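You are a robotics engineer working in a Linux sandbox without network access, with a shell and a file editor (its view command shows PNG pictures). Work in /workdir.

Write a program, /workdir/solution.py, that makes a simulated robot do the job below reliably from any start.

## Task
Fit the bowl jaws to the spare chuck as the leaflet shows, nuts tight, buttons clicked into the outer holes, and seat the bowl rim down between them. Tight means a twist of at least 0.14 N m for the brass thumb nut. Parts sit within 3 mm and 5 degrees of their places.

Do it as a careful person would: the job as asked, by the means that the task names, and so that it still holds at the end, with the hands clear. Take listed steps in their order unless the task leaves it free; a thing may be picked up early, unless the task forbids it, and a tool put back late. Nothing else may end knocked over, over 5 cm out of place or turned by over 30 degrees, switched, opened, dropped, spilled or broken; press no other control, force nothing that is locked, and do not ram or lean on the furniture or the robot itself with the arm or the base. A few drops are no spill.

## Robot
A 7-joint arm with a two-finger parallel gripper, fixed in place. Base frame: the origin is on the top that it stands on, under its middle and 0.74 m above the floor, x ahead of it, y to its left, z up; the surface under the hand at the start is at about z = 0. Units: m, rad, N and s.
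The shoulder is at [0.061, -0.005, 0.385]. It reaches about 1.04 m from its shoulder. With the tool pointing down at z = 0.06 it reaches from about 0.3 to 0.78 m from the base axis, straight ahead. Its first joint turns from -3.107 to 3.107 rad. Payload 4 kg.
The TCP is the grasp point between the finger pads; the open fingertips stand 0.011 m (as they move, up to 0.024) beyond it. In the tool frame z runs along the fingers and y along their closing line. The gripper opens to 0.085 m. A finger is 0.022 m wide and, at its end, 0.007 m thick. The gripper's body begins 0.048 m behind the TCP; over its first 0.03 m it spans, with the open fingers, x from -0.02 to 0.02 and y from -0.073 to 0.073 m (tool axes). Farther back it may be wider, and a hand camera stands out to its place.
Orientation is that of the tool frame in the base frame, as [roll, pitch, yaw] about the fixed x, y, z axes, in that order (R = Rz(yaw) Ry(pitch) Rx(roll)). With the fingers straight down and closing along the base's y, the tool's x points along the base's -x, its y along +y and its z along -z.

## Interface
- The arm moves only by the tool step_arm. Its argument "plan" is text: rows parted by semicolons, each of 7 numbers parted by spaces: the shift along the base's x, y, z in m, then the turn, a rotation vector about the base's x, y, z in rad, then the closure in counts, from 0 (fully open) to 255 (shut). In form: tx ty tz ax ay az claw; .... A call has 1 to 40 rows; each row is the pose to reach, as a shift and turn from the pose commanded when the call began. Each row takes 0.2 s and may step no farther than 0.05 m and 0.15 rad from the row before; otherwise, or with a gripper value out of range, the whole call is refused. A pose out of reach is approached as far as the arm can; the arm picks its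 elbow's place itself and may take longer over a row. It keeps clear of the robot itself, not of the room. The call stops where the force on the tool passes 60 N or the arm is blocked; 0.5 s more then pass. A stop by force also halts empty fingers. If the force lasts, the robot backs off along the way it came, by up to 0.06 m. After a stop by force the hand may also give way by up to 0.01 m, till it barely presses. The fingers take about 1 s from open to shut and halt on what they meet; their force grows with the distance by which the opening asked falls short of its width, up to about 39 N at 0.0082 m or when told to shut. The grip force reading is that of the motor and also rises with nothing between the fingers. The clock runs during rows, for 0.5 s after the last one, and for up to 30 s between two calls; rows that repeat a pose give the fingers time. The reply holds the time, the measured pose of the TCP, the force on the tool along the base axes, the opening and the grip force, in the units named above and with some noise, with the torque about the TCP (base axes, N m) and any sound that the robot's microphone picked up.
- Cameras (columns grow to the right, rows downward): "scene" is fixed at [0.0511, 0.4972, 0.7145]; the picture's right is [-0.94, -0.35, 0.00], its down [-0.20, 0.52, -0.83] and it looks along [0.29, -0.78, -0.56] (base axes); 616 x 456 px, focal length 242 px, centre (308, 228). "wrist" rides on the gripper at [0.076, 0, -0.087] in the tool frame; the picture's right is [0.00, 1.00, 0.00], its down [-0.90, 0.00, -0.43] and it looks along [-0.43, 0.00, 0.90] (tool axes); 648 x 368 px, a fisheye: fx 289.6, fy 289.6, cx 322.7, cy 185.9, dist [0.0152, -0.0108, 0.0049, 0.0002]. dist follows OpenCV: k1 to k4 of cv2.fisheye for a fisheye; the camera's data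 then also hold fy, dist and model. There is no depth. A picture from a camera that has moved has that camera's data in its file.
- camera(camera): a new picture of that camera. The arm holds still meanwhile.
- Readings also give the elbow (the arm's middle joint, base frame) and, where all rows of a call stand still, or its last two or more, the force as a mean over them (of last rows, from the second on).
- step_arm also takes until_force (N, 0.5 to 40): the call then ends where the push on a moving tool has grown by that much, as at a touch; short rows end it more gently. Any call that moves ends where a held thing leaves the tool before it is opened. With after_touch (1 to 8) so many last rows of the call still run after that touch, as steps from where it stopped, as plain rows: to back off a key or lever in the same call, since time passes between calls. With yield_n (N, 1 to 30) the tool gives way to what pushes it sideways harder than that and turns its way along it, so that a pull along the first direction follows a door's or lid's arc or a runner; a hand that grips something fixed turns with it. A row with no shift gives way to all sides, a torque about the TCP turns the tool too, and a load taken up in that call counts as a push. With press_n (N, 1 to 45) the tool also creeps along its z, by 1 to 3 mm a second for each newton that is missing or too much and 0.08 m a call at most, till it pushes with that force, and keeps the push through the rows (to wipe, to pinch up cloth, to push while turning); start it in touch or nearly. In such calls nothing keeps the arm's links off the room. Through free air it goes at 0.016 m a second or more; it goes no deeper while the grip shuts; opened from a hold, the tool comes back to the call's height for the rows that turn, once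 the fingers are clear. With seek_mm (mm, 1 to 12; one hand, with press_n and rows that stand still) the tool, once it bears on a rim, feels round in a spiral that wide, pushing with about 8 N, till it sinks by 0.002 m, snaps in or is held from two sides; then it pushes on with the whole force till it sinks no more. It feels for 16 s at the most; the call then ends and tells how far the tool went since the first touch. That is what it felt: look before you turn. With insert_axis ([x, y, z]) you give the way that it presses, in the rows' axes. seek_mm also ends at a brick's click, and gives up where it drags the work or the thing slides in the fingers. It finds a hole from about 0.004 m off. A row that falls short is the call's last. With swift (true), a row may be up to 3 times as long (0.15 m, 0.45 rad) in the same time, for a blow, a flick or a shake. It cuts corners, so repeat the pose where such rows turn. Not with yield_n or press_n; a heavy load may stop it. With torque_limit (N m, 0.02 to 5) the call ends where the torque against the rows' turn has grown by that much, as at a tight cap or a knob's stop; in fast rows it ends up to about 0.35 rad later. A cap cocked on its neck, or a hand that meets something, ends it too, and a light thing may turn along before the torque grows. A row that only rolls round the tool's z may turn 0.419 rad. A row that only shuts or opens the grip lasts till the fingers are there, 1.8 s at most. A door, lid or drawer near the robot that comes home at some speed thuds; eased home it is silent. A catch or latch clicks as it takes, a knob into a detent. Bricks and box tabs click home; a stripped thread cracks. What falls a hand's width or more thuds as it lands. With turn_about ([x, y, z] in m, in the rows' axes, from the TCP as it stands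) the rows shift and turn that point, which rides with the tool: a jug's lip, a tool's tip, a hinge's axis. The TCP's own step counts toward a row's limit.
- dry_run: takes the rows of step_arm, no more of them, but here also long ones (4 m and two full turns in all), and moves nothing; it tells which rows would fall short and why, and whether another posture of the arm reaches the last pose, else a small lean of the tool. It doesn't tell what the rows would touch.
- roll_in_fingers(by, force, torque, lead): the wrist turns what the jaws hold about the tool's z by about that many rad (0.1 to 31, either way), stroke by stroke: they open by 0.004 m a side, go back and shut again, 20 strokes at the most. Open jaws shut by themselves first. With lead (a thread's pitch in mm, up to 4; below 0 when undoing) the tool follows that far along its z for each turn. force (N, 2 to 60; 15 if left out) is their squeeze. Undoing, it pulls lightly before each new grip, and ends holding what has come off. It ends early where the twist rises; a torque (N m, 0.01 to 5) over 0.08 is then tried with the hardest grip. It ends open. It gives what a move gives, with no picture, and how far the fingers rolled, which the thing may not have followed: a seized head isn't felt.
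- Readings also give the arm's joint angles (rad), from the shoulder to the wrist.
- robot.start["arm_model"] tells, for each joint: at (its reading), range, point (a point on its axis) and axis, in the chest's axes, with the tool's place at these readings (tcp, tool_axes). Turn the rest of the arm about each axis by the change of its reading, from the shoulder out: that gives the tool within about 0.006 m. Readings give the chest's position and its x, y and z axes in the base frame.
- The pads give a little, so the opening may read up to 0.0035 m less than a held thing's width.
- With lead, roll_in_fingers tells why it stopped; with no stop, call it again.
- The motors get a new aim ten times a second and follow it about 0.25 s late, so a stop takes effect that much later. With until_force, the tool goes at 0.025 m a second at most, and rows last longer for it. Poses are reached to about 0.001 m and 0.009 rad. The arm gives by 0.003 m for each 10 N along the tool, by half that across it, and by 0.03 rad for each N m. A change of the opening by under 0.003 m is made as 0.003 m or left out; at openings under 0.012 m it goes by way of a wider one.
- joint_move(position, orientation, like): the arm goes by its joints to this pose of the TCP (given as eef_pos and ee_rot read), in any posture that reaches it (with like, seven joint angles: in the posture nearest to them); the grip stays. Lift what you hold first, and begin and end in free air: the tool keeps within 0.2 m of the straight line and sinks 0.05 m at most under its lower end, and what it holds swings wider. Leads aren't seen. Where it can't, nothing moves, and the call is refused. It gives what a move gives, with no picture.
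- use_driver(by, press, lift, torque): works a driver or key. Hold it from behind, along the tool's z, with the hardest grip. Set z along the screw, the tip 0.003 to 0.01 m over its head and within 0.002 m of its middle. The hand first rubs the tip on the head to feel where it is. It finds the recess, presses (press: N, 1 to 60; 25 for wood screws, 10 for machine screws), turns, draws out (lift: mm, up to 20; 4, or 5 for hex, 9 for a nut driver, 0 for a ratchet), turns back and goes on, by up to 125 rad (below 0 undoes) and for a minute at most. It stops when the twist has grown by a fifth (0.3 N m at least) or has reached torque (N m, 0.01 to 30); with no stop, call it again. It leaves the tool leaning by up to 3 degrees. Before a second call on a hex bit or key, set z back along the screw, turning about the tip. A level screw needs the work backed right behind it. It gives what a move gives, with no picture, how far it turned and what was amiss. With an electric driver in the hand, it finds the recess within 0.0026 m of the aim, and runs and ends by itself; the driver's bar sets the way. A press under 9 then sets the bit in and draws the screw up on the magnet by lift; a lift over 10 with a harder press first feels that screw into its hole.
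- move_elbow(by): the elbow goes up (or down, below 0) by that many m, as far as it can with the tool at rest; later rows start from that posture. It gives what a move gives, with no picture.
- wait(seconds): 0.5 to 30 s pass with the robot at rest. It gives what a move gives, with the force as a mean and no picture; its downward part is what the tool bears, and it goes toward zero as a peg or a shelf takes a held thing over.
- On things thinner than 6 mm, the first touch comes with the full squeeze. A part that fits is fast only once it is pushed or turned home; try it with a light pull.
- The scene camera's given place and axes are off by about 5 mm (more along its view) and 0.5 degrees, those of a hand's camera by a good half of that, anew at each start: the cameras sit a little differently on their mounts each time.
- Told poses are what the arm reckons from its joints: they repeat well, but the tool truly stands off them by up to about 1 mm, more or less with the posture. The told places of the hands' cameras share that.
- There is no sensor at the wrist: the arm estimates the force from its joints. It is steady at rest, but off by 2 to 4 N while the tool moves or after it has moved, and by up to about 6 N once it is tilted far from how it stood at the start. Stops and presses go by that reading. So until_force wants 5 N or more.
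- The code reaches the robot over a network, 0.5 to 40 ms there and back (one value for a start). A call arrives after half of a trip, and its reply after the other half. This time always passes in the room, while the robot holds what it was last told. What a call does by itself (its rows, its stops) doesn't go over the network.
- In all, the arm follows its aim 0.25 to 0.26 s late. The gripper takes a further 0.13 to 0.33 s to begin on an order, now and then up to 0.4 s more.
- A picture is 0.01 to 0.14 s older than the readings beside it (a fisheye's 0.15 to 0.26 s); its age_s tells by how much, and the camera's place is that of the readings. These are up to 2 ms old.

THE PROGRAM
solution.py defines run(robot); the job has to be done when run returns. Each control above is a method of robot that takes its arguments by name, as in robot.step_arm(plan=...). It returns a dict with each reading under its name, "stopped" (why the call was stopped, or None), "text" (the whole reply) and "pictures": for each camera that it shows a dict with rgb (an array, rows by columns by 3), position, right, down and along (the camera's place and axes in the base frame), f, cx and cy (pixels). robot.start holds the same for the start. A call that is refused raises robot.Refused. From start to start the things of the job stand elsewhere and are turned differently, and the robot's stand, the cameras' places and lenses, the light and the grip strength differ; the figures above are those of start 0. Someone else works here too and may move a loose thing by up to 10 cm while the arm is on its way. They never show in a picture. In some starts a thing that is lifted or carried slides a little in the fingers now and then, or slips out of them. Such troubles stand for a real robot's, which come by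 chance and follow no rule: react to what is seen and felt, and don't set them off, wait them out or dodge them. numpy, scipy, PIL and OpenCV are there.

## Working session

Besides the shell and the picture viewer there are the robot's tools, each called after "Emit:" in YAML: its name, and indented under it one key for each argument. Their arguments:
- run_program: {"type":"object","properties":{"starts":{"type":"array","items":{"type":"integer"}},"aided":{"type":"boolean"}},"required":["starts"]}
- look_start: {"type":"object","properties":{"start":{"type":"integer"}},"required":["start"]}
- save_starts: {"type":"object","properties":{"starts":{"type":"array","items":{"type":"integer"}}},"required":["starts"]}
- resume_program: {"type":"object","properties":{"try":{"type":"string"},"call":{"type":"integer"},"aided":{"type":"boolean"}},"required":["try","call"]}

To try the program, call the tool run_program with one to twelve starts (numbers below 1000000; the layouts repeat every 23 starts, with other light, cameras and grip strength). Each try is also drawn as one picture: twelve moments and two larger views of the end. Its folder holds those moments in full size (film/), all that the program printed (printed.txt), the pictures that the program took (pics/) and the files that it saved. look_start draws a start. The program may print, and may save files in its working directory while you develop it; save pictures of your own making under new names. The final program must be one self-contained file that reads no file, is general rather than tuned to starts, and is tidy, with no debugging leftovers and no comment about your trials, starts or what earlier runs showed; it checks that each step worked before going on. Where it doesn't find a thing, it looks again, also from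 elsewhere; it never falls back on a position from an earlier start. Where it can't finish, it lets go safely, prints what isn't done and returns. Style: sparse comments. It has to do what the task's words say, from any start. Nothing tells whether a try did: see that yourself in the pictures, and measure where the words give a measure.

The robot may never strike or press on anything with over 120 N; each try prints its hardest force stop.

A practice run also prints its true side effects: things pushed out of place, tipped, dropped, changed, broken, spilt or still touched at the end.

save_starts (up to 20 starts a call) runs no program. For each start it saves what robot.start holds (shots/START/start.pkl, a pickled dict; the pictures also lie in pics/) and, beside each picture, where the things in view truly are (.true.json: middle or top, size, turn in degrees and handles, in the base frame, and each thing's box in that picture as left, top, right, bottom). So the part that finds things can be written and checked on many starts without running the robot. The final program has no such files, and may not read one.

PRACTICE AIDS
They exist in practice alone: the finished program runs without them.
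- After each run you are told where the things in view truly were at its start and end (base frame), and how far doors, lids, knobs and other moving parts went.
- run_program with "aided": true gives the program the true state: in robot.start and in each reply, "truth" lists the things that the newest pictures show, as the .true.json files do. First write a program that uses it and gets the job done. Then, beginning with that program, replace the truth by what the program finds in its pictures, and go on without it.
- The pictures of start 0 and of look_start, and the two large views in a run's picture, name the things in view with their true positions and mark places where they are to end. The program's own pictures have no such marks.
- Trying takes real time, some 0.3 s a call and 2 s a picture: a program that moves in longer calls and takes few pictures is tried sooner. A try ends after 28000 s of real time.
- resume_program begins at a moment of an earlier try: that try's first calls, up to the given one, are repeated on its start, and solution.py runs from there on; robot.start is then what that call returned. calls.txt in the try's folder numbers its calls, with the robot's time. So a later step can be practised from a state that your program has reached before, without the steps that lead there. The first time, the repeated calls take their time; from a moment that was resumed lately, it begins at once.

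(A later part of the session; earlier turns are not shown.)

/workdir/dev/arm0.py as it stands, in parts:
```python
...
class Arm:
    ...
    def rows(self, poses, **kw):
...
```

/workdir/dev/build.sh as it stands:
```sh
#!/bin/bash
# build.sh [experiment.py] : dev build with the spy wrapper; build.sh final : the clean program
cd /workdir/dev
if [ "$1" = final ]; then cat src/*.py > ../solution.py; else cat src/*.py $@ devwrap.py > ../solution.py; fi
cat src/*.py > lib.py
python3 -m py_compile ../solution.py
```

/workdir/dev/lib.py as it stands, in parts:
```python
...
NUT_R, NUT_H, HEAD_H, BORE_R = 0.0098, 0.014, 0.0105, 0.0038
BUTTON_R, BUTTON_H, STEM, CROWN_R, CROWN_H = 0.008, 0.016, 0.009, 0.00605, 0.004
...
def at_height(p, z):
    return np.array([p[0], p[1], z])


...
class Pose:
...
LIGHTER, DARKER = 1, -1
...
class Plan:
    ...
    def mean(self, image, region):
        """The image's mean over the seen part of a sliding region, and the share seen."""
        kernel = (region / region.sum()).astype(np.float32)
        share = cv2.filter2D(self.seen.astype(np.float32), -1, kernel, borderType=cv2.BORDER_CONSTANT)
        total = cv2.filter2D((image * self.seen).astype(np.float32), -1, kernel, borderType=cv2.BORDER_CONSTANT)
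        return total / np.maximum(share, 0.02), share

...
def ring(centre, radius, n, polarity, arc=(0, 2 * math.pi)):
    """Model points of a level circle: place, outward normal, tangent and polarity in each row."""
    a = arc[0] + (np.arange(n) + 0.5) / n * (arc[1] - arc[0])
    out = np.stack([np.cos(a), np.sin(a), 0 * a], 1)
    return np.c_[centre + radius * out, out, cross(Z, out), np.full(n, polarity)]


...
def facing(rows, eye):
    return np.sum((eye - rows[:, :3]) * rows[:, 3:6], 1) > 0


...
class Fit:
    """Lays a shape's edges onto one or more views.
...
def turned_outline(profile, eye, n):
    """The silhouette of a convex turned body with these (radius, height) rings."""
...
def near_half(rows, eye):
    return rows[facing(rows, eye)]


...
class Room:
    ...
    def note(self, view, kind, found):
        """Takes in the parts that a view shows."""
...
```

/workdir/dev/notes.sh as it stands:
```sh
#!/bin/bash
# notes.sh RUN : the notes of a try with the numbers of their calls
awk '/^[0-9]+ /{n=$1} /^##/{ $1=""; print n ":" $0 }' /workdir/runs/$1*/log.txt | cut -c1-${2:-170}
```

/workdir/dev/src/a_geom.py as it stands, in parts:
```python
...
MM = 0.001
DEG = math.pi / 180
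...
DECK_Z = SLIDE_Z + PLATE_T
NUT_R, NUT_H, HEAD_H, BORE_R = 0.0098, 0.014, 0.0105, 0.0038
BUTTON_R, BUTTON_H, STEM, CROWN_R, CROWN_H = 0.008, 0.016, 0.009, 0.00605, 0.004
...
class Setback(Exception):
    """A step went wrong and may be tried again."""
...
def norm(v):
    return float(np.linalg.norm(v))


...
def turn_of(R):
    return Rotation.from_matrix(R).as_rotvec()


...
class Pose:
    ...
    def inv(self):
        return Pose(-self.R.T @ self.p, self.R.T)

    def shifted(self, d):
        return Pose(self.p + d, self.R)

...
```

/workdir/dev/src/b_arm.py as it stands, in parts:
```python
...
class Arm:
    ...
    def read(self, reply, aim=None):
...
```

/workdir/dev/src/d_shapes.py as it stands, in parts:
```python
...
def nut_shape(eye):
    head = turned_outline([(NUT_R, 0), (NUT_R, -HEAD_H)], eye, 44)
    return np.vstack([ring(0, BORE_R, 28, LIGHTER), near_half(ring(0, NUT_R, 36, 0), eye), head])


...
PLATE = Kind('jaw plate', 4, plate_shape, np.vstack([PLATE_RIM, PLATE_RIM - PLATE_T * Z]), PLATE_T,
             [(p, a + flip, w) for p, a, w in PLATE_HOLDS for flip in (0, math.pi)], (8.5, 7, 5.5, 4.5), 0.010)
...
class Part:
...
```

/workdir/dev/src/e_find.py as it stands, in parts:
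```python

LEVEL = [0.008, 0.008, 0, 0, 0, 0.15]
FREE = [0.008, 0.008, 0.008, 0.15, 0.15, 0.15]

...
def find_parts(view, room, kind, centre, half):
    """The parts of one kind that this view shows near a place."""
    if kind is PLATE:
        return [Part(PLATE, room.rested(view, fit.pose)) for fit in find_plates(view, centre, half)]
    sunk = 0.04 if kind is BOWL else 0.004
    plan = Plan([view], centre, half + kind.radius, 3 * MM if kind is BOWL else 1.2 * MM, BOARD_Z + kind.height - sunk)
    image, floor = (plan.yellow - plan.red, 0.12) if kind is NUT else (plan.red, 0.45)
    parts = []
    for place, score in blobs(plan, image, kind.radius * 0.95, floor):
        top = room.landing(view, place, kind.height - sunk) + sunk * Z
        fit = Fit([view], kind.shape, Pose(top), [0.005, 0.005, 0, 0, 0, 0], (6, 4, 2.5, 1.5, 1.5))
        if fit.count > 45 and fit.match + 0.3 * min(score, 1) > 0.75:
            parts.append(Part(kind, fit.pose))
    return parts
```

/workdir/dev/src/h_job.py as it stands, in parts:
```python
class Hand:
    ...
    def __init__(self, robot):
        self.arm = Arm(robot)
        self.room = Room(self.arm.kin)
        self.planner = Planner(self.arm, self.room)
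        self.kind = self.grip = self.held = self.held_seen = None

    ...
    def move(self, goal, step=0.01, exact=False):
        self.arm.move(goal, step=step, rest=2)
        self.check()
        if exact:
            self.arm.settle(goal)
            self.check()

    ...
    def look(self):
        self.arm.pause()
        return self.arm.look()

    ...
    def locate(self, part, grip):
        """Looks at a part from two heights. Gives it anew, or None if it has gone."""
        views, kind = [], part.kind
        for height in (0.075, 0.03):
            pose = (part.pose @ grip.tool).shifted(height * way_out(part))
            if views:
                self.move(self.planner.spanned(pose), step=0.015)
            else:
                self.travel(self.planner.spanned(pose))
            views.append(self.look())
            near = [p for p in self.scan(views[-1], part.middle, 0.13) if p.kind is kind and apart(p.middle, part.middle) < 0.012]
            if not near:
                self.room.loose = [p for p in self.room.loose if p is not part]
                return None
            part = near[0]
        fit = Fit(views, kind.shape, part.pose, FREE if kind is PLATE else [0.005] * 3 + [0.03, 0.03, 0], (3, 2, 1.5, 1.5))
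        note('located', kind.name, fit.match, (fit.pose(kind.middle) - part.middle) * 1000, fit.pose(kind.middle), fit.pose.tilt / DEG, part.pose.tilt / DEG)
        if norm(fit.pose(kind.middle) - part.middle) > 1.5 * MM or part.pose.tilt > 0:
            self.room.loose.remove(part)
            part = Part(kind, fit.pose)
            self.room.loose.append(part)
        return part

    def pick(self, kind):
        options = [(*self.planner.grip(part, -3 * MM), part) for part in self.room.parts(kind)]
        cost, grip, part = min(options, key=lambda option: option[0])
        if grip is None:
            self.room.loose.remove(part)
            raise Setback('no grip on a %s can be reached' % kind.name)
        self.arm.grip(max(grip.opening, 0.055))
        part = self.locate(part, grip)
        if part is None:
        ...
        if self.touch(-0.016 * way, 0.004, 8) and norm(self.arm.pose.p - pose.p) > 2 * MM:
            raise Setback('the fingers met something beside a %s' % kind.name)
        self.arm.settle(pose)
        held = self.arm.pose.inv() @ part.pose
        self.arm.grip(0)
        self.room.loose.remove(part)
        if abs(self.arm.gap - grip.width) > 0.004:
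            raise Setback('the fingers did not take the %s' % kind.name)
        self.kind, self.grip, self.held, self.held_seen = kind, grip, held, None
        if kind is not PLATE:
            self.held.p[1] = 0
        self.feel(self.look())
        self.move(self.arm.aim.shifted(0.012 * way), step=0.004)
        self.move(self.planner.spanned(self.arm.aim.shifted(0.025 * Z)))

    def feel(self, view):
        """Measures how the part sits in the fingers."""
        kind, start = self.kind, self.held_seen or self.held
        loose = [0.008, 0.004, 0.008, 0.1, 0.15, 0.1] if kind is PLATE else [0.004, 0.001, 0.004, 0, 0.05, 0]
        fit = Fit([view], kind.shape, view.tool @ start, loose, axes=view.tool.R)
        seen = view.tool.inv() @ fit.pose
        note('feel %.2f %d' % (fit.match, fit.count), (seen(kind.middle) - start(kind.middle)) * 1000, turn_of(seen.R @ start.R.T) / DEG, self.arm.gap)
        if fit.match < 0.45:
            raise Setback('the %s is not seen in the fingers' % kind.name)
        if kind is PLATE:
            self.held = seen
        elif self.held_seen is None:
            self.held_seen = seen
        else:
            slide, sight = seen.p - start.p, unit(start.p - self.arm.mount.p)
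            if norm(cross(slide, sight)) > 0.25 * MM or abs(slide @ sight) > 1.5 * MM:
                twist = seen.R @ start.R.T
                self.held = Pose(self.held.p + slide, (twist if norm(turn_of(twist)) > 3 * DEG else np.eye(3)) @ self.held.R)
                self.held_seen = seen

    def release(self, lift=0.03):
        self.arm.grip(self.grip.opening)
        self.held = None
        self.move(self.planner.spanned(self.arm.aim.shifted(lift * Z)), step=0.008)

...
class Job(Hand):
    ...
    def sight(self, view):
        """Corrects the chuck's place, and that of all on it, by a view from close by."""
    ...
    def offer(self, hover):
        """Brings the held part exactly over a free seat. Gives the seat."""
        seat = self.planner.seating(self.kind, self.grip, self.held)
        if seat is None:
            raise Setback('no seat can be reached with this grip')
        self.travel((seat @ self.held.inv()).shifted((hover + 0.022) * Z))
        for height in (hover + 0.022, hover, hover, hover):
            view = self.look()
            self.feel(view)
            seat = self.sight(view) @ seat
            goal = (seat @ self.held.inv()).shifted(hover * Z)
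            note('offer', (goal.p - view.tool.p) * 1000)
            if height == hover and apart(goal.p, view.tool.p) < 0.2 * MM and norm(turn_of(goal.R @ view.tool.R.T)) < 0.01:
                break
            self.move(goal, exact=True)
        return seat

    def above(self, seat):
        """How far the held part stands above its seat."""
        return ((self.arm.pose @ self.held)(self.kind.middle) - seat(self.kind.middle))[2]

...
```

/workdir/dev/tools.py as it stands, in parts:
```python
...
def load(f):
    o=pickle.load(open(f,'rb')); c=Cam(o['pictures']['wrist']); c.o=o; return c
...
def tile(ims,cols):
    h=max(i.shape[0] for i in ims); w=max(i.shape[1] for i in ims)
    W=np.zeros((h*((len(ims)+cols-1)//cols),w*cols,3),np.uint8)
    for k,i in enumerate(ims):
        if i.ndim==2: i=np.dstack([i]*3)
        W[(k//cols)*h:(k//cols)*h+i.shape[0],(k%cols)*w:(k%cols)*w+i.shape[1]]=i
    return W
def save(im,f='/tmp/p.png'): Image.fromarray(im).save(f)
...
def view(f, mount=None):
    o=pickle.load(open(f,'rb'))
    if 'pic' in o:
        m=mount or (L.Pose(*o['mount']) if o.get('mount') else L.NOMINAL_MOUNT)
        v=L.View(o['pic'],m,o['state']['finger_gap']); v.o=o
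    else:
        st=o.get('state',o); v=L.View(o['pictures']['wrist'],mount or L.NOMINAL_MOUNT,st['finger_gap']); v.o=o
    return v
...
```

View /tmp/p.png

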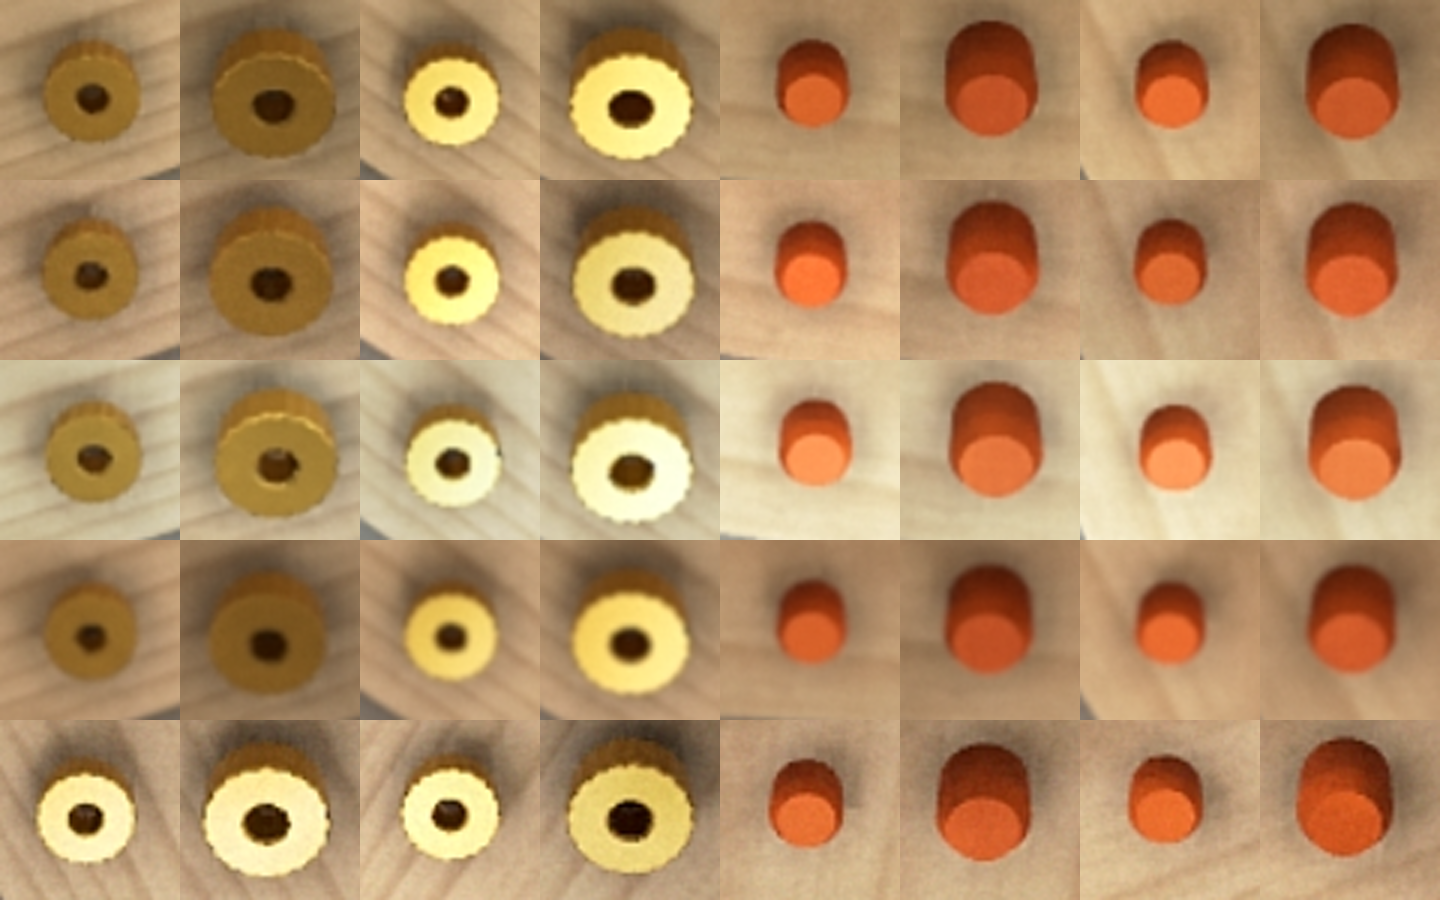

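```bash
cd /workdir/dev; cat > n2.py <<'E'
from tools import *
import glob,math
from lib import *
data=[]
for r in sorted(glob.glob('../runs/020_*')):
    for name,p,ids in pickle.load(open(r+'/sets.pkl','rb')):
        data.append((r[-8:],name,p,[view(r+'/v%04d_wrist.pkl'%i) for i in ids]))
def bore(eye): return ring(0,BORE_R,28,LIGHTER)
def crown(eye): return near_half(ring(0,CROWN_R,30,DARKER),eye)
ref=[]
for r,name,p,vs in data:
    sh=bore if name=='thumb nut' else button_shape
    f=Fit(vs,sh,Pose(p),[.005,.005,.005,0,0,0],(3,2,1.5,1.5))
    g=Fit(vs,sh,Pose(p),[.005,.005,0,0,0,0],(3,2,1.5,1.5))
    h=Fit(vs,nut_shape if name=='thumb nut' else sh,Pose(p),[.005,.005,0.005,0,0,0],(3,2,1.5,1.5))
    print(r,name,(f.pose.p-p)*1000,round(f.match,2),(g.pose.p-p)*1000,(h.pose.p-p)*1000)
    ref.append(f.pose.p)
pickle.dump(ref,open('/tmp/ref.pkl','wb'))
E
python3 n2.py
```

```text
_start10 thumb nut [-0.0053  0.3911 -0.1639] 0.81 [0.0325 0.3851 0.    ] [ 0.065   0.4331 -0.0361]
_start10 thumb nut [0.2773 0.3442 0.1041] 0.81 [0.2748 0.3462 0.    ] [0.3376 0.3218 0.1811]
_start10 button [-0.0796 -0.023   0.3649] 0.93 [-0.0738  0.      0.    ] [-0.0796 -0.023   0.3649]
_start16 thumb nut [-0.1944 -0.062  -0.0989] 0.83 [-0.221  -0.0934  0.    ] [-0.1831 -0.107   0.098 ]
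_start16 thumb nut [-0.1582 -0.0197 -0.0717] 0.83 [-0.1623 -0.0231  0.    ] [-0.1557 -0.0205  0.0311]
_start16 button [-0.0507  0.0246  0.1111] 0.94 [-0.0289  0.035   0.    ] [-0.0507  0.0246  0.1111]
_start19 thumb nut [-0.2494  0.8024  0.3397] 0.77 [-0.3051  0.8456  0.    ] [-0.1246  0.7953  0.5232]
_start19 thumb nut [-0.3195  0.7406  0.1403] 0.81 [-0.3422  0.7507  0.    ] [-0.3215  0.7123  0.1795]
_start19 button [-1.0929  0.4273  0.2265] 0.96 [-1.0714  0.4278  0.    ] [-1.0929  0.4273  0.2265]
0_start3 thumb nut [ 0.0948 -0.0267  0.028 ] 0.83 [ 0.0936 -0.0275  0.    ] [ 0.1098 -0.0159  0.142 ]
0_start3 thumb nut [ 0.0737 -0.4039 -0.1326] 0.77 [ 0.0604 -0.3989  0.    ] [ 0.0694 -0.4021 -0.0461]
0_start3 button [ 0.0153 -0.3684  0.0299] 0.88 [ 0.0161 -0.3691  0.    ] [ 0.0153 -0.3684  0.0299]
0_start5 thumb nut [ 0.1345 -1.0349 -0.1547] 0.85 [ 0.1249 -1.0318  0.    ] [ 0.096  -1.0439 -0.0736]
0_start5 thumb nut [ 0.0097 -1.3471  0.1457] 0.78 [ 0.0164 -1.357   0.    ] [-0.0227 -1.3197  0.3132]
0_start5 button [ 1.1017 -0.5554  0.1937] 0.91 [ 1.1037 -0.5583  0.    ] [ 1.1017 -0.5554  0.1937]
```

```bash
cd /workdir/dev; cat > n3.py <<'E'
from tools import *
import glob,math
from lib import *
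data=[]
for r in sorted(glob.glob('../runs/020_*')):
    for name,p,ids in pickle.load(open(r+'/sets.pkl','rb')):
        data.append((r[-8:],name,p,[view(r+'/v%04d_wrist.pkl'%i) for i in ids]))
ref=pickle.load(open('/tmp/ref.pkl','rb'))
def bore(eye): return ring(0,BORE_R,28,LIGHTER)
def far_half(rows,eye): return rows[~facing(rows,eye)]
def crown(eye): return near_half(ring(0,CROWN_R,30,DARKER),eye)
var={'thumb nut':{'bore':bore,'old':nut_shape,
  'rim':lambda e: np.vstack([far_half(ring(0,0.010,40,0),e),near_half(ring(0,0.010,40,DARKER),e)]),
  'sil':lambda e: turned_outline([(0.010,0),(0.010,-HEAD_H)],e,44)},
 'button':{'old':button_shape,'crown':crown,'sil':lambda e: turned_outline([(CROWN_R, 0), (BUTTON_R, -CROWN_H), (BUTTON_R, -BUTTON_H)],e,60)}}
for kind in var:
  for nm,sh in var[kind].items():
    out=[];two=[]
    for (r,name,p,vs),q in zip(data,ref):
        if name!=kind: continue
        q=at_height(q,p[2]); e=[];t=[]
        for k,v in enumerate(vs):
            f=Fit([v],sh,Pose(p),[.005,.005,0,0,0,0],(3,2,1.5,1.5))
            e.append(((f.pose.p-q)@v.tool.R)[:2]*1000)
            if k%2:
                f=Fit(vs[k-1:k+1],sh,Pose(p),[.005,.005,.005,0,0,0],(3,2,1.5,1.5)); t.append(((f.pose.p-q)@v.tool.R)*1000)
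        out.append(e); two.append(t)
    out=np.array(out); two=np.array(two)
    print(kind,nm,'high',out[:,0::2].mean((0,1)).round(2),out[:,0::2].std((0,1)).round(2),'low',out[:,1::2].mean((0,1)).round(2),out[:,1::2].std((0,1)).round(2),'two',two.mean((0,1)).round(2),two.std((0,1)).round(2))
    print('     per set low x',out[:,1::2,0].mean(1).round(2))
E
python3 n3.py
```

```text
thumb nut bore high [ 0.11 -0.01] [0.23 0.14] low [-0.04 -0.07] [0.25 0.23] two [ 0.02 -0.01  0.05] [0.97 0.13 2.09]
     per set low x [-0.03  0.11 -0.07  0.06 -0.16 -0.1  -0.07 -0.04 -0.04 -0.06]
thumb nut old high [0.18 0.01] [0.29 0.15] low [-0.1  -0.06] [0.24 0.23] two [ 0.57 -0.05 -1.15] [0.53 0.17 1.04]
     per set low x [-0.2  -0.03 -0.11 -0.   -0.31 -0.13 -0.19  0.06 -0.05 -0.06]
thumb nut rim high [-0.03  0.01] [0.31 0.24] low [0.05 0.01] [0.35 0.28] two [ 0.07 -0.01 -0.02] [0.98 0.2  1.67]
     per set low x [ 0.01  0.25 -0.05  0.31 -0.06 -0.09 -0.1   0.17  0.07 -0.04]
thumb nut sil high [0.02 0.09] [0.29 0.21] low [-0.1  -0.04] [0.2  0.21] two [-0.12  0.01  0.08] [0.58 0.17 1.08]
     per set low x [-0.07 -0.02 -0.16  0.02 -0.26 -0.21 -0.1  -0.01 -0.1  -0.11]
button old high [-0.02 -0.07] [0.12 0.12] low [-0.13 -0.11] [0.15 0.12] two [ 0.41 -0.1  -1.  ] [0.27 0.09 0.6 ]
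     per set low x [-0.22 -0.01 -0.11 -0.08 -0.23]
button crown high [-0.05 -0.04] [0.12 0.12] low [-0.17 -0.08] [0.19 0.22] two [ 0.28 -0.06 -0.86] [0.55 0.12 1.24]
     per set low x [-0.29 -0.02 -0.14 -0.09 -0.33]
button sil high [-0.02 -0.08] [0.14 0.13] low [-0.1 -0.1] [0.14 0.11] two [ 0.43 -0.1  -1.02] [0.26 0.09 0.56]
     per set low x [-0.19 -0.   -0.09 -0.05 -0.18]
```

```bash
cd /workdir/dev; python3 - <<'E'
import re
def sub(f,a,b,n=1):
    s=open(f).read(); assert s.count(a)>=1,(f,a); open(f,'w').write(s.replace(a,b) if n==0 else s.replace(a,b,n))
sub('src/a_geom.py','NUT_R, NUT_H, HEAD_H, BORE_R = 0.0098,','NUT_R, NUT_H, HEAD_H, BORE_R = 0.010,')
sub('src/d_shapes.py','near_half(ring(0, NUT_R, 36, 0), eye)','near_half(ring(0, NUT_R, 24, DARKER), eye)')
s=open('src/h_job.py').read()
a=s.index("        fit = Fit(views, kind.shape, part.pose, FREE if kind is PLATE")
b=s.index("    def pick(self")
s=s[:a]+'''        if kind is not PLATE or part.pose.tilt > 0:
            fit = Fit(views, kind.shape, part.pose, FREE if kind is PLATE else SLIDING, (3, 2, 1.5, 1.5))
            note('located', kind.name, fit.match, (fit.pose(kind.middle) - part.middle) * 1000, fit.pose(kind.middle), fit.pose.tilt / DEG, part.pose.tilt / DEG)
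            self.room.loose.remove(part)
            part = Part(kind, fit.pose)
            self.room.loose.append(part)
        return part

'''+s[b:]
a=s.index("    def feel(self")
b=s.index("    def release(self")
s=s[:a]+'''    def feel(self, view):
        """Measures how the part sits in the fingers."""
        kind = self.kind
        loose = [0.008, 0.004, 0.008, 0.1, 0.15, 0.1] if kind is PLATE else [0, 0.001, 0.004, 0, 0, 0]
        fit = Fit([view], kind.shape, view.tool @ self.held, loose, axes=view.tool.R)
        seen = view.tool.inv() @ fit.pose
        note('feel %.2f %d' % (fit.match, fit.count), (seen(kind.middle) - self.held(kind.middle)) * 1000, turn_of(seen.R @ self.held.R.T) / DEG, self.arm.gap)
        if fit.match < 0.45:
            raise Setback('the %s is not seen in the fingers' % kind.name)
        if kind is PLATE or abs(seen.p[2] - self.held.p[2]) > 1.2 * MM:
            self.held = seen

'''+s[b:]
a=s.index("        for height in (hover + 0.022, hover, hover, hover):")
b=s.index("    def above(self")
s=s[:a]+'''        for _ in range(4):
            view = self.look()
            self.feel(view)
            seat = self.sight(view) @ seat
            goal = (seat @ self.held.inv()).shifted(hover * Z)
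            note('offer', (goal.p - view.tool.p) * 1000)
            self.move(goal, exact=True)
            if norm(goal.p - view.tool.p) < 1.5 * MM:
                break
        return seat

'''+s[b:]
s=s.replace("self.kind = self.grip = self.held = self.held_seen = None","self.kind = self.grip = self.held = None")
s=s.replace("self.kind, self.grip, self.held, self.held_seen = kind, grip, held, None","self.kind, self.grip, self.held = kind, grip, held")
open('src/h_job.py','w').write(s)
sub('src/e_find.py',"LEVEL = [0.008, 0.008, 0, 0, 0, 0.15]\n","SLIDING = [0.005, 0.005, 0, 0, 0, 0]\nLEVEL = [0.008, 0.008, 0, 0, 0, 0.15]\n")
sub('src/e_find.py',"Pose(top), [0.005, 0.005, 0, 0, 0, 0],","Pose(top), SLIDING,")
E
./build.sh
```

```text
(no output)
```

Emit:
run_program:
  starts: [1]
  aided: true

```text
start 1: the program ran to its end; ended at 1549 s after 471 calls; force stops 0; side effects: bj button1 is still touched; picture: runs/021_start1/film.png
truly, at the start (base frame, m): spare chuck middle [0.5, -0.028, 0.051], turned -39.0 degrees; jaw plate middle [0.708, -0.242, 0.023], turned 135.0 degrees; jaw plate middle [0.611, -0.146, 0.023], turned 135.0 degrees; jaw plate middle [0.619, -0.388, 0.019], turned 62.0 degrees; jaw plate middle [0.541, -0.217, 0.023], turned 135.0 degrees; turned bowl middle [0.261, 0.075, 0.046], turned 137.0 degrees; brass thumb nut middle [0.78, -0.201, 0.025], turned 135.0 degrees; rubber button middle [0.425, 0.139, 0.022], turned 137.0 degrees; rubber button middle [0.389, 0.174, 0.022], turned 137.0 degrees; brass thumb nut middle [0.738, -0.158, 0.025], turned 135.0 degrees; rubber button middle [0.353, 0.208, 0.022], turned 137.0 degrees; rubber button middle [0.316, 0.242, 0.022], turned 137.0 degrees; brass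 thumb nut middle [0.695, -0.116, 0.025], turned 135.0 degrees; rubber button middle [0.391, 0.103, 0.022], turned 137.0 degrees; rubber button middle [0.355, 0.137, 0.022], turned 137.0 degrees; brass thumb nut middle [0.652, -0.074, 0.025], turned 135.0 degrees
truly, at the end (base frame, m): spare chuck middle [0.5, -0.028, 0.051], turned -39.0 degrees; jaw plate middle [0.463, 0.001, 0.085], turned 51.0 degrees; jaw plate middle [0.53, 0.009, 0.085], turned -39.0 degrees; jaw plate middle [0.471, -0.066, 0.085], turned 141.0 degrees; jaw plate middle [0.537, -0.058, 0.085], turned -129.0 degrees; turned bowl middle [0.261, 0.075, 0.046], turned 137.0 degrees; brass thumb nut middle [0.525, -0.049, 0.097], turned 174.0 degrees; rubber button middle [0.557, 0.003, 0.094], turned -163.0 degrees; rubber button middle [0.553, 0.004, 0.224], turned 124.0 degrees; brass thumb nut middle [0.479, -0.054, 0.097], turned -97.0 degrees; rubber button middle [0.353, 0.208, 0.022], turned 137.0 degrees; rubber button middle [0.316, 0.242, 0.022], turned 137.0 degrees; brass thumb nut middle [0.474, -0.008, 0.097], turned -97.0 degrees; rubber button middle [0.391, 0.103, 0.022], turned 137.0 degrees; rubber button middle [0.355, 0.137, 0.022], turned 137.0 degrees; brass thumb nut middle [0.52, -0.003, 0.097], turned 23.0 degrees
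[428] Setback: a button is not home.
[459] Setback: the button is not seen in the fingers.
[468] Setback: the button is not seen in the fingers.
[469] Setback: no seat can be reached with this grip.
[470] Setback: no seat can be reached with this grip.
[471] Setback: no seat can be reached with this grip.
[471] Not done: no seat can be reached with this grip.
```

```bash
cd /workdir/dev; ./notes.sh 021 | awk -F: '$1>130'
```

```text
137: grip 0.0585 0.0 0.0
143: feel 1.00 174 [ 0.442 -0.2317 -0.4948] [-0.0647 0.0042 0.0485] 0.0588
149: feel 0.96 174 [0.018 0.1276 0.1107] [ 0.4124 -0.6062 -0.0045] 0.0588
149: sight 0.96 291 [-0.1191 -0.0566 0. ] 0.0363
149: offer [ -0.7898 -0.2404 -21.4603]
152: feel 0.94 173 [-0.1354 -0.0044 0.131 ] [-0.3571 0.0846 -0.0124] 0.0588
152: sight 0.94 284 [-0.1988 -0.5391 0. ] 0.0083
152: offer [-0.8417 -0.1053 -0.1149]
154: lower 0.5552 [ 0. -0.4 1.4]
158: confirm jaw plate 0.90 205 [-0.0724 0.4342 0.6248] 0.4673
158: sight 0.78 409 [-0.0099 0.0518 0. ] -0.0171
167: located thumb nut 0.741 [0.0632 0.0638 0. ] [ 0.6529 -0.0734 0.032 ] 0.0 0.0
167: grip 0.0208 0.0 0.0
173: feel 0.56 61 [ 0. -0.0754 -0.6929] [-0. 0. 0.] 0.0207
179: feel 0.77 61 [-0. 0.0032 -0.9058] [ 0. -0. 0.] 0.0207
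179: sight 1.00 317 [-0.109 0.4013 0. ] 0.0676
179: offer [ -1.1161 0.4414 -21.7545]
182: feel 0.82 61 [ 0. -0.0306 -0.9413] [-0. -0. -0.] 0.0207
182: sight 0.99 267 [0.1212 0.1126 0. ] 0.031
182: offer [-0.7089 0.1552 0.1454]
184: lower 6.5009 [0.1 0.2 1.2]
189: sight 0.99 298 [-0.2787 -0.2642 0. ] -0.0473
191: roll None 16.232
197: sight 0.99 294 [-0.0707 -0.0218 0. ] 0.0418
199: roll None 16.232
205: sight 0.99 297 [-0.0219 -0.0021 0. ] -0.0478
207: roll the twist at the wrist rose to the torque asked for 5.358
209: roll None 2.007
212: confirm thumb nut 0.66 83 [0.0448 0.1487 0.2865] 1.6221
221: located thumb nut 0.6687 [-0.1645 0.0589 0. ] [ 0.6957 -0.1155 0.032 ] 0.0 0.0
221: grip 0.0208 0.0 0.0
227: feel 0.75 60 [ 0. -0.0616 -0.3937] [-0. 0. -0.] 0.0207
233: feel 0.75 60 [-0. 0.0345 -0.2862] [ 0. -0. -0.] 0.0207
233: sight 1.00 437 [0.3469 0.1322 0. ] -0.0105
233: offer [ -0.7985 0.1918 -21.6641]
236: feel 0.72 60 [ 0. -0.0536 -0.2712] [-0. 0. -0.] 0.0207
236: sight 0.99 402 [-0.2631 0.0076 0. ] -0.0334
236: offer [-0.7417 0.1081 -0.0709]
238: lower 10.3005 [-0.3 0.2 0.3]
239: seek 5.2107 stopped in row 3: it sank and bears again, or is held from two sides; the commanded pose is now the measured one
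244: sight 0.97 451 [ 0.0398 -0.0022 0. ] 0.0066
246: roll None 16.406
252: sight 0.99 455 [0.2617 0.0291 0. ] 0.0314
254: roll None 16.406
260: sight 0.99 455 [-0.0341 -0.1626 0. ] -0.0185
262: roll the twist at the wrist rose to the torque asked for 4.957
266: roll None 2.007
269: confirm thumb nut 0.64 83 [-0.055 0.1671 0.2953] 1.851
278: located thumb nut 0.6265 [0.093 0.0027 0. ] [ 0.7386 -0.1575 0.032 ] 0.0 0.0
278: grip 0.0208 0.0 0.0
284: feel 0.65 62 [ 0. -0.273 -0.1372] [ 0. 0. -0.] 0.0204
289: feel 0.77 62 [-0. -0.1848 -0.0911] [0. 0. 0.] 0.0204
289: sight 1.00 383 [0.0445 0.3079 0. ] 0.0
289: offer [ -0.1938 0.3142 -22.1186]
292: feel 0.77 62 [0. 0.042 0.0498] [ 0. -0. -0.] 0.0204
292: sight 0.99 355 [0.0611 0.2991 0. ] 0.0342
292: offer [-0.5313 0.3368 0.4013]
294: lower 10.2003 [-1. 0. 0.8]
295: seek 5.4026 stopped in row 3: it sank and bears again, or is held from two sides; the commanded pose is now the measured one
300: sight 0.97 433 [-0.168 -0.2264 0. ] -0.0264
302: roll None 16.232
308: sight 0.98 431 [ 0.1648 -0.0315 0. ] -0.003
310: roll None 16.406
316: sight 0.98 431 [ 0.0184 -0.0347 0. ] -0.0131
318: roll the twist at the wrist rose to the torque asked for 4.957
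320: roll None 2.007
323: confirm thumb nut 0.65 83 [-0.0665 -0.1054 0.1584] 1.0991
332: located thumb nut 0.8554 [-0.013 -0.1026 0. ] [ 0.7808 -0.1998 0.032 ] 0.0 0.0
332: grip 0.0208 5.0 0.1745
338: feel 0.57 61 [ 0. -0.0074 0.4712] [-0. 0. 0.] 0.0207
343: feel 0.63 62 [ 0. -0.0747 0.2219] [-0. -0. -0.] 0.0207
343: sight 1.00 275 [-0.3272 -0.0491 0. ] 0.009
343: offer [ -1.0075 0.6425 -22.12 ]
346: feel 0.72 61 [0. 0.08 0.5182] [0. 0. 0.] 0.0207
346: sight 1.00 252 [0.0369 0.1892 0. ] 0.0132
346: offer [-0.6779 0.5041 -0.3112]
349: lower 7.0984 [-0.2 -0.9 0. ]
354: sight 1.00 279 [ 0.0525 -0.1012 0. ] -0.0315
356: roll None 16.232
362: sight 1.00 276 [-0.2158 0.0045 0. ] -0.0236
364: roll None 16.232
370: sight 1.00 277 [0.3517 0.0182 0. ] 0.0293
372: roll the twist at the wrist rose to the torque asked for 5.236
376: roll the twist at the wrist rose to the torque asked for 0.035
379: confirm thumb nut 0.83 83 [0.0314 0.0483 0.6332] 0.7138
388: located button 1.0 [ 0.0502 -0.0952 0. ] [0.4256 0.14 0.034 ] 0.0 0.0
388: grip 0.016 0.0 0.0
394: feel 0.84 44 [-0. -0.2001 -0.4196] [-0. -0. -0.] 0.016
400: feel 0.95 44 [ 0. -0.2621 -0.2941] [-0. 0. -0.] 0.016
400: sight 0.96 185 [-0.3835 -0.3517 0. ] 0.0441
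400: offer [ -1.1578 -0.42 -22.1018]
403: feel 0.84 43 [-0. -0.1222 -0.3688] [-0. -0. -0.] 0.016
403: sight 0.92 102 [-0.0053 -0.3032 0. ] 0.3368
403: offer [-1.072 0.2429 -0.0701]
405: lower 8.001 [-1. -1.1 3.2]
424: pushed 0.0993 True [-6.8 -0.9 24.9]
428: confirm button 0.72 74 [ 0.0546 0.0139 -2.3164] 0.9137
428: Setback: a button is not home.
437: located button 0.8716 [-0.0013 -0.0735 0. ] [0.3892 0.1741 0.034 ] 0.0 0.0
437: grip 0.016 0.0 0.0
443: feel 0.88 43 [ 0. -0.1822 -1.1652] [ 0. -0. 0.] 0.016
449: feel 0.77 43 [ 0. -0.1246 -1.2788] [ 0. -0. -0.] 0.016
449: sight 0.84 186 [0.0521 0.4633 0. ] -0.3017
449: offer [ -0.1733 0.2 -23.4526]
454: feel 0.51 43 [ 0. -0.1161 1.0138] [ 0. -0. 0.] 0.0156
454: sight 1.00 80 [ 0.179 -0.0208 0. ] -0.0259
454: offer [-5.3745 -0.1988 -6.1266]
459: feel 0.33 39 [ 0. -0.0023 -3.4173] [ 0. -0. -0.] 0.0156
459: Setback: the button is not seen in the fingers.
463: feel 0.49 39 [ 0. 0.4874 -2.9113] [0. 0. 0.] 0.0156
463: sight 0.81 180 [ 0.1215 -0.0582 0. ] 0.0074
463: offer [ -0.6272 0.612 -24.7075]
468: feel 0.37 41 [0. 0.4743 0.2992] [-0. -0. -0.] 0.0156
468: Setback: the button is not seen in the fingers.
469: Setback: no seat can be reached with this grip.
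470: Setback: no seat can be reached with this grip.
471: Setback: no seat can be reached with this grip.
471: Not done: no seat can be reached with this grip.
```

View /workdir/runs/021_start1/film.png

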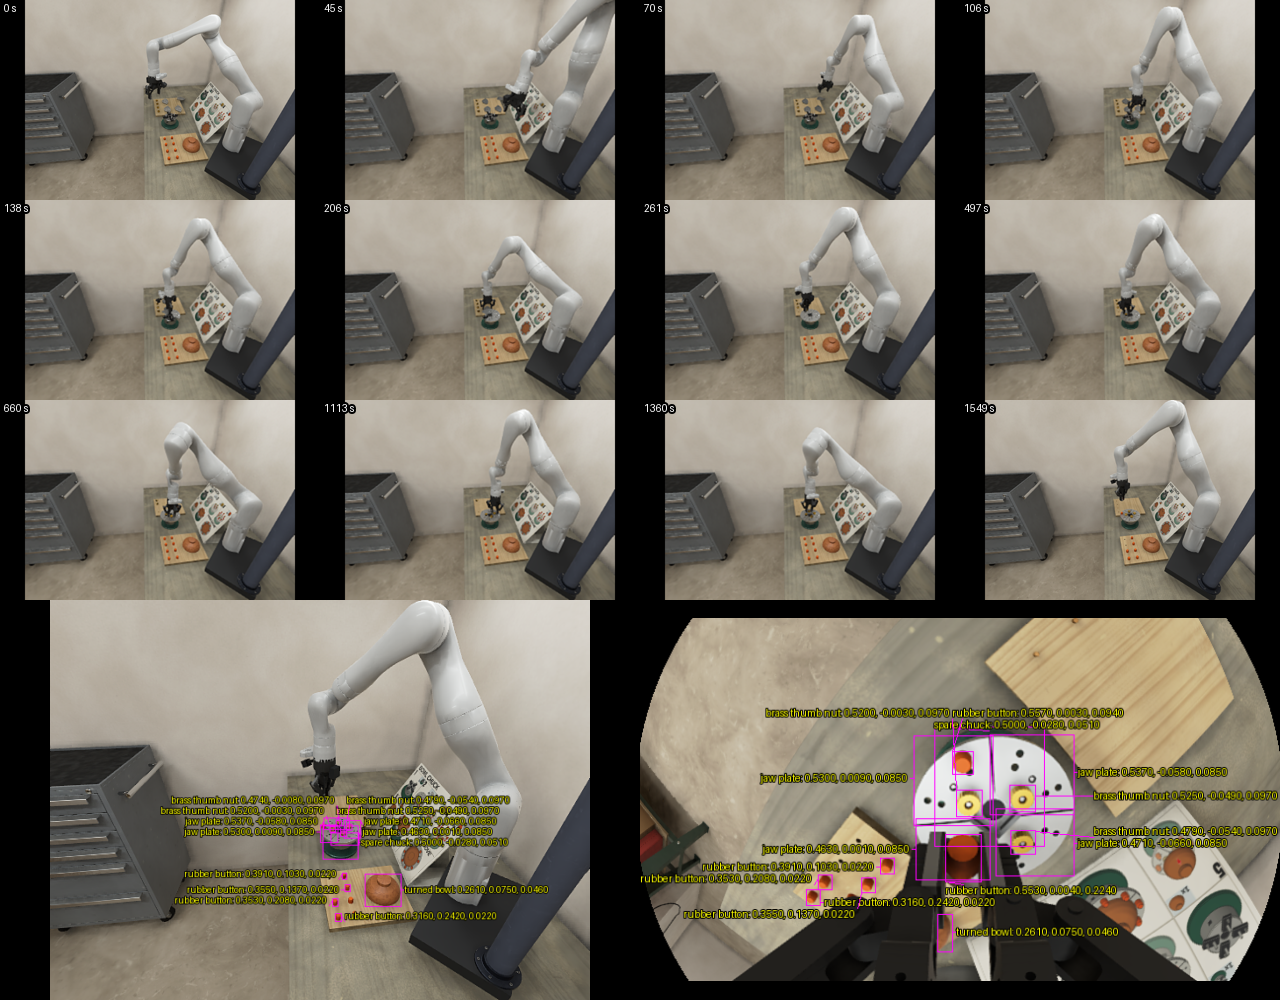

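```bash
cd /workdir/dev; cat > n4.py <<'E'
from tools import *
from lib import *
r='../runs/021_start1'
ims=[]
for i in (152,182,236,292,346,403,428):
    v=view(r+'/v%04d_wrist.pkl'%i)
    print(i,(v.tool.p-v.o['state']['eef_pos'])*1000, v.o['state']['ee_rot'])
for i in (403,428,454):
    v=view(r+'/v%04d_wrist.pkl'%i)
    ims.append(cv2.resize(v.rgb[130:330,220:430],None,fx=2,fy=2,interpolation=cv2.INTER_CUBIC))
save(tile(ims,3))
E
python3 n4.py; grep -A1 -E '^(40[0-9]|41[0-9]|42[0-8]) ' ../runs/021_start1/log.txt | grep -v '^--' | sed -E 's/joint angles[^|]*\|//; s/ee_rot[^|]*\|//; s/grip_force[^|]*//' | cut -c1-210
```

```text
152 [ 0.2998 -0.0168  0.1604] [3.133, -0.009, 2.464]
182 [ 0.4975  0.3226 -0.2465] [-3.14, -0.004, 0.002]
236 [0.3479 0.0303 0.0708] [3.141, 0.0, -0.002]
292 [ 0.7052  0.0401 -0.1012] [3.14, -0.006, -0.267]
346 [ 0.4368  0.1023 -0.2895] [3.14, -0.082, -0.002]
403 [0.593  0.1257 0.0701] [-3.14, 0.005, -0.001]
428 [ 0.752   0.1319 -0.2183] [-3.142, -0.002, 0.009]
400 camera wrist
## feel 0.95 44 [ 0.     -0.2621 -0.2941] [-0.  0. -0.] 0.016
401 step_arm {'rows': (5, ' -0.00041 -0.00031 -0.02200 0.00000 -0.00000 0.00077 255')}
     -> time_s: 1469.5 | eef_pos: [0.5577, 0.0029, 0.1322] |  contact_force: [-0.3, -0.3, 0.4] | mean force: [-0.18, -0.3, 0.18] | moment: [0.2, -0.12, 0.22] | finger_gap: 0.016 | | joint angles: [-0.002, 0.785
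402 wait {'seconds': 0.5}
     -> time_s: 1470.5 | eef_pos: [0.5576, 0.0029, 0.1321] |  contact_force: [-0.2, -0.3, 0.3] | mean force: [-0.26, -0.28, 0.37] | moment: [0.2, -0.11, 0.24] | finger_gap: 0.016 | | joint angles: [-0.002, 0.78
403 camera wrist
## feel 0.84 43 [-0.     -0.1222 -0.3688] [-0. -0. -0.] 0.016
404 step_arm {'rows': (3, ' -0.00019 0.00003 0.00000 0.00000 0.00000 0.00588 255')}
     -> time_s: 1471.7 | eef_pos: [0.5576, 0.0029, 0.132] |  contact_force: [0.0, -0.4, 0.7] | mean force: [-0.01, -0.44, 0.66] | moment: [0.2, -0.09, 0.23] | finger_gap: 0.016 | | joint angles: [-0.003, 0.785,
405 step_arm {'until_force': 6, 'rows': (16, ' 0.00000 0.00000 -0.01590 0.00000 0.00000 0.00000 255')}
     -> time_s: 1474.6 | eef_pos: [0.5569, 0.0028, 0.1261] |  contact_force: [-1.0, -1.1, 3.2] | moment: [0.29, 0.02, 0.07] | finger_gap: 0.016 | |  stopped in row 12: the force on the tool changed by as much a
406 step_arm {'rows': (3, ' 0.00000 0.00000 -0.00100 0.00000 0.00000 0.00000 255')}
     -> time_s: 1475.7 | eef_pos: [0.5571, 0.0029, 0.1256] |  contact_force: [-2.4, -1.3, 5.6] | mean force: [-2.37, -1.34, 5.55] | moment: [0.15, 0.04, 0.06] | finger_gap: 0.016 | | joint angles: [-0.002, 0.79
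407 step_arm {'rows': (3, ' 0.00000 0.00000 -0.00100 0.00000 0.00000 0.00000 255')}
     -> time_s: 1476.8 | eef_pos: [0.5568, 0.0029, 0.1252] |  contact_force: [-1.5, -0.7, 5.7] | mean force: [-1.47, -0.71, 5.7] | moment: [0.2, 0.06, 0.09] | finger_gap: 0.016 | | joint angles: [-0.003, 0.796,
408 step_arm {'rows': (3, ' 0.00000 0.00000 -0.00100 0.00000 0.00000 0.00000 255')}
     -> time_s: 1477.9 | eef_pos: [0.5568, 0.0029, 0.1249] |  contact_force: [-1.7, -0.6, 7.2] | mean force: [-1.7, -0.62, 7.15] | moment: [0.19, 0.1, 0.05] | finger_gap: 0.016 | | joint angles: [-0.003, 0.798,
409 step_arm {'rows': (3, ' 0.00000 0.00000 -0.00100 0.00000 0.00000 0.00000 255')}
     -> time_s: 1479.1 | eef_pos: [0.5569, 0.0029, 0.1243] |  contact_force: [-2.6, -0.7, 8.7] | mean force: [-2.54, -0.7, 8.72] | moment: [0.19, 0.11, 0.06] | finger_gap: 0.016 | | joint angles: [-0.003, 0.798
410 step_arm {'rows': (3, ' 0.00000 0.00000 -0.00100 0.00000 0.00000 0.00000 255')}
     -> time_s: 1480.2 | eef_pos: [0.5569, 0.0029, 0.1243] |  contact_force: [-2.8, -0.7, 9.6] | mean force: [-2.83, -0.67, 9.64] | moment: [0.2, 0.12, 0.03] | finger_gap: 0.016 | | joint angles: [-0.003, 0.798
411 step_arm {'rows': (3, ' 0.00000 0.00000 -0.00100 0.00000 0.00000 0.00000 255')}
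     -> time_s: 1481.3 | eef_pos: [0.5569, 0.0029, 0.1242] |  contact_force: [-3.4, -0.7, 11.4] | mean force: [-3.43, -0.7, 11.37] | moment: [0.2, 0.13, 0.03] | finger_gap: 0.016 | | joint angles: [-0.003, 0.79
412 step_arm {'rows': (3, ' 0.00000 0.00000 -0.00100 0.00000 0.00000 0.00000 255')}
     -> time_s: 1482.4 | eef_pos: [0.5569, 0.0029, 0.124] |  contact_force: [-3.9, -0.7, 13.0] | mean force: [-3.96, -0.71, 12.95] | moment: [0.2, 0.15, 0.06] | finger_gap: 0.016 | | joint angles: [-0.003, 0.79
413 step_arm {'rows': (3, ' 0.00000 0.00000 -0.00100 0.00000 0.00000 0.00000 255')}
     -> time_s: 1483.5 | eef_pos: [0.5568, 0.0029, 0.1228] |  contact_force: [-3.6, -0.3, 12.4] | mean force: [-3.57, -0.27, 12.36] | moment: [0.11, 0.25, 0.07] | finger_gap: 0.016 | | joint angles: [-0.003, 0.
414 step_arm {'rows': (3, ' 0.00000 0.00000 -0.00100 0.00000 0.00000 0.00000 255')}
     -> time_s: 1484.6 | eef_pos: [0.5568, 0.0029, 0.1227] |  contact_force: [-4.2, -0.3, 14.4] | mean force: [-4.24, -0.3, 14.36] | moment: [0.11, 0.26, 0.07] | finger_gap: 0.016 | | joint angles: [-0.003, 0.8
415 step_arm {'rows': (3, ' 0.00000 0.00000 -0.00100 0.00000 0.00000 0.00000 255')}
     -> time_s: 1485.8 | eef_pos: [0.5569, 0.0029, 0.1224] |  contact_force: [-4.7, -0.2, 16.3] | mean force: [-4.66, -0.26, 16.03] | moment: [0.11, 0.28, 0.08] | finger_gap: 0.016 | | joint angles: [-0.003, 0.
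416 step_arm {'rows': (3, ' 0.00000 0.00000 -0.00100 0.00000 0.00000 0.00000 255')}
     -> time_s: 1486.9 | eef_pos: [0.5569, 0.0029, 0.1223] |  contact_force: [-4.9, -0.3, 16.9] | mean force: [-4.87, -0.23, 16.87] | moment: [0.09, 0.29, 0.08] | finger_gap: 0.016 | | joint angles: [-0.003, 0.
417 step_arm {'rows': (3, ' 0.00000 0.00000 -0.00100 0.00000 0.00000 0.00000 255')}
     -> time_s: 1488.0 | eef_pos: [0.557, 0.003, 0.1223] |  contact_force: [-5.2, -0.4, 18.0] | mean force: [-5.19, -0.4, 18.04] | moment: [0.15, 0.28, 0.1] | finger_gap: 0.016 | | joint angles: [-0.003, 0.803,
418 step_arm {'rows': (3, ' 0.00000 0.00000 -0.00100 0.00000 0.00000 0.00000 255')}
     -> time_s: 1489.1 | eef_pos: [0.5579, 0.0027, 0.1216] |  contact_force: [-4.8, -0.6, 18.9] | mean force: [-4.87, -0.58, 18.9] | moment: [0.12, 0.17, 0.11] | finger_gap: 0.016 | | joint angles: [-0.003, 0.8
419 step_arm {'rows': (3, ' 0.00000 0.00000 -0.00100 0.00000 0.00000 0.00000 255')}
     -> time_s: 1490.2 | eef_pos: [0.5589, 0.003, 0.1211] |  contact_force: [-3.8, -0.9, 19.3] | mean force: [-4.07, -1.1, 19.26] | moment: [0.12, 0.15, 0.1] | finger_gap: 0.0156 | | joint angles: [-0.002, 0.80
420 step_arm {'rows': (3, ' 0.00000 0.00000 -0.00100 0.00000 0.00000 0.00000 255')}
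     -> time_s: 1491.3 | eef_pos: [0.5591, 0.003, 0.1209] |  contact_force: [-4.5, -0.8, 21.2] | mean force: [-4.57, -0.8, 21.16] | moment: [0.1, 0.16, 0.11] | finger_gap: 0.0156 | | joint angles: [-0.002, 0.80
421 step_arm {'rows': (3, ' 0.00000 0.00000 -0.00100 0.00000 0.00000 0.00000 255')}
     -> time_s: 1492.4 | eef_pos: [0.5592, 0.003, 0.1207] |  contact_force: [-5.2, -0.9, 22.9] | mean force: [-5.31, -0.84, 22.97] | moment: [0.11, 0.16, 0.14] | finger_gap: 0.0156 | | joint angles: [-0.002, 0.
422 step_arm {'rows': (3, ' 0.00000 0.00000 -0.00100 0.00000 0.00000 0.00000 255')}
     -> time_s: 1493.5 | eef_pos: [0.5591, 0.003, 0.1203] |  contact_force: [-6.2, -0.9, 24.2] | mean force: [-5.99, -0.88, 24.16] | moment: [0.11, 0.13, 0.1] | finger_gap: 0.0156 | | joint angles: [-0.002, 0.8
423 step_arm {'rows': (3, ' 0.00000 0.00000 -0.00100 0.00000 0.00000 0.00000 255')}
     -> time_s: 1494.7 | eef_pos: [0.5588, 0.0029, 0.1191] |  contact_force: [-6.2, -0.9, 24.0] | mean force: [-6.32, -0.87, 24.35] | moment: [0.11, 0.12, 0.11] | finger_gap: 0.0156 | | joint angles: [-0.002, 0
424 step_arm {'rows': (3, ' 0.00000 0.00000 -0.00100 0.00000 0.00000 0.00000 255')}
     -> time_s: 1495.8 | eef_pos: [0.5587, 0.003, 0.1182] |  contact_force: [-6.8, -0.9, 24.9] | mean force: [-6.5, -0.86, 24.51] | moment: [0.1, 0.08, 0.12] | finger_gap: 0.0156 | |  heard: snap
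425 step_arm {'rows': (3, ' 0.00000 0.00000 0.00000 0.00000 0.00000 0.00000 171')}
     -> time_s: 1497.7 | eef_pos: [0.5586, 0.003, 0.1181] |  contact_force: [-0.3, -0.4, 0.6] | mean force: [-0.33, -0.37, 0.8] | moment: [0.13, 0.0, 0.09] | finger_gap: 0.0275 | | joint angles: [-0.002, 0.81, 
426 step_arm {'rows': (6, ' 0.00000 0.00000 0.03000 0.00000 0.00000 0.00000 171')}
     -> time_s: 1499.4 | eef_pos: [0.5572, 0.0031, 0.1364] |  contact_force: [-0.3, -0.1, -0.1] | mean force: [-0.38, -0.11, 0.05] | moment: [0.08, -0.08, 0.04] | finger_gap: 0.0275 | | joint angles: [-0.002, 0
427 wait {'seconds': 0.5}
     -> time_s: 1500.4 | eef_pos: [0.5571, 0.0031, 0.1361] |  contact_force: [-0.3, -0.1, -0.1] | mean force: [-0.3, -0.13, -0.11] | moment: [0.08, -0.11, 0.04] | finger_gap: 0.0275 | | joint angles: [-0.002, 0
428 camera wrist
## confirm button 0.72 74 [ 0.0546  0.0139 -2.3164] 0.9137
```

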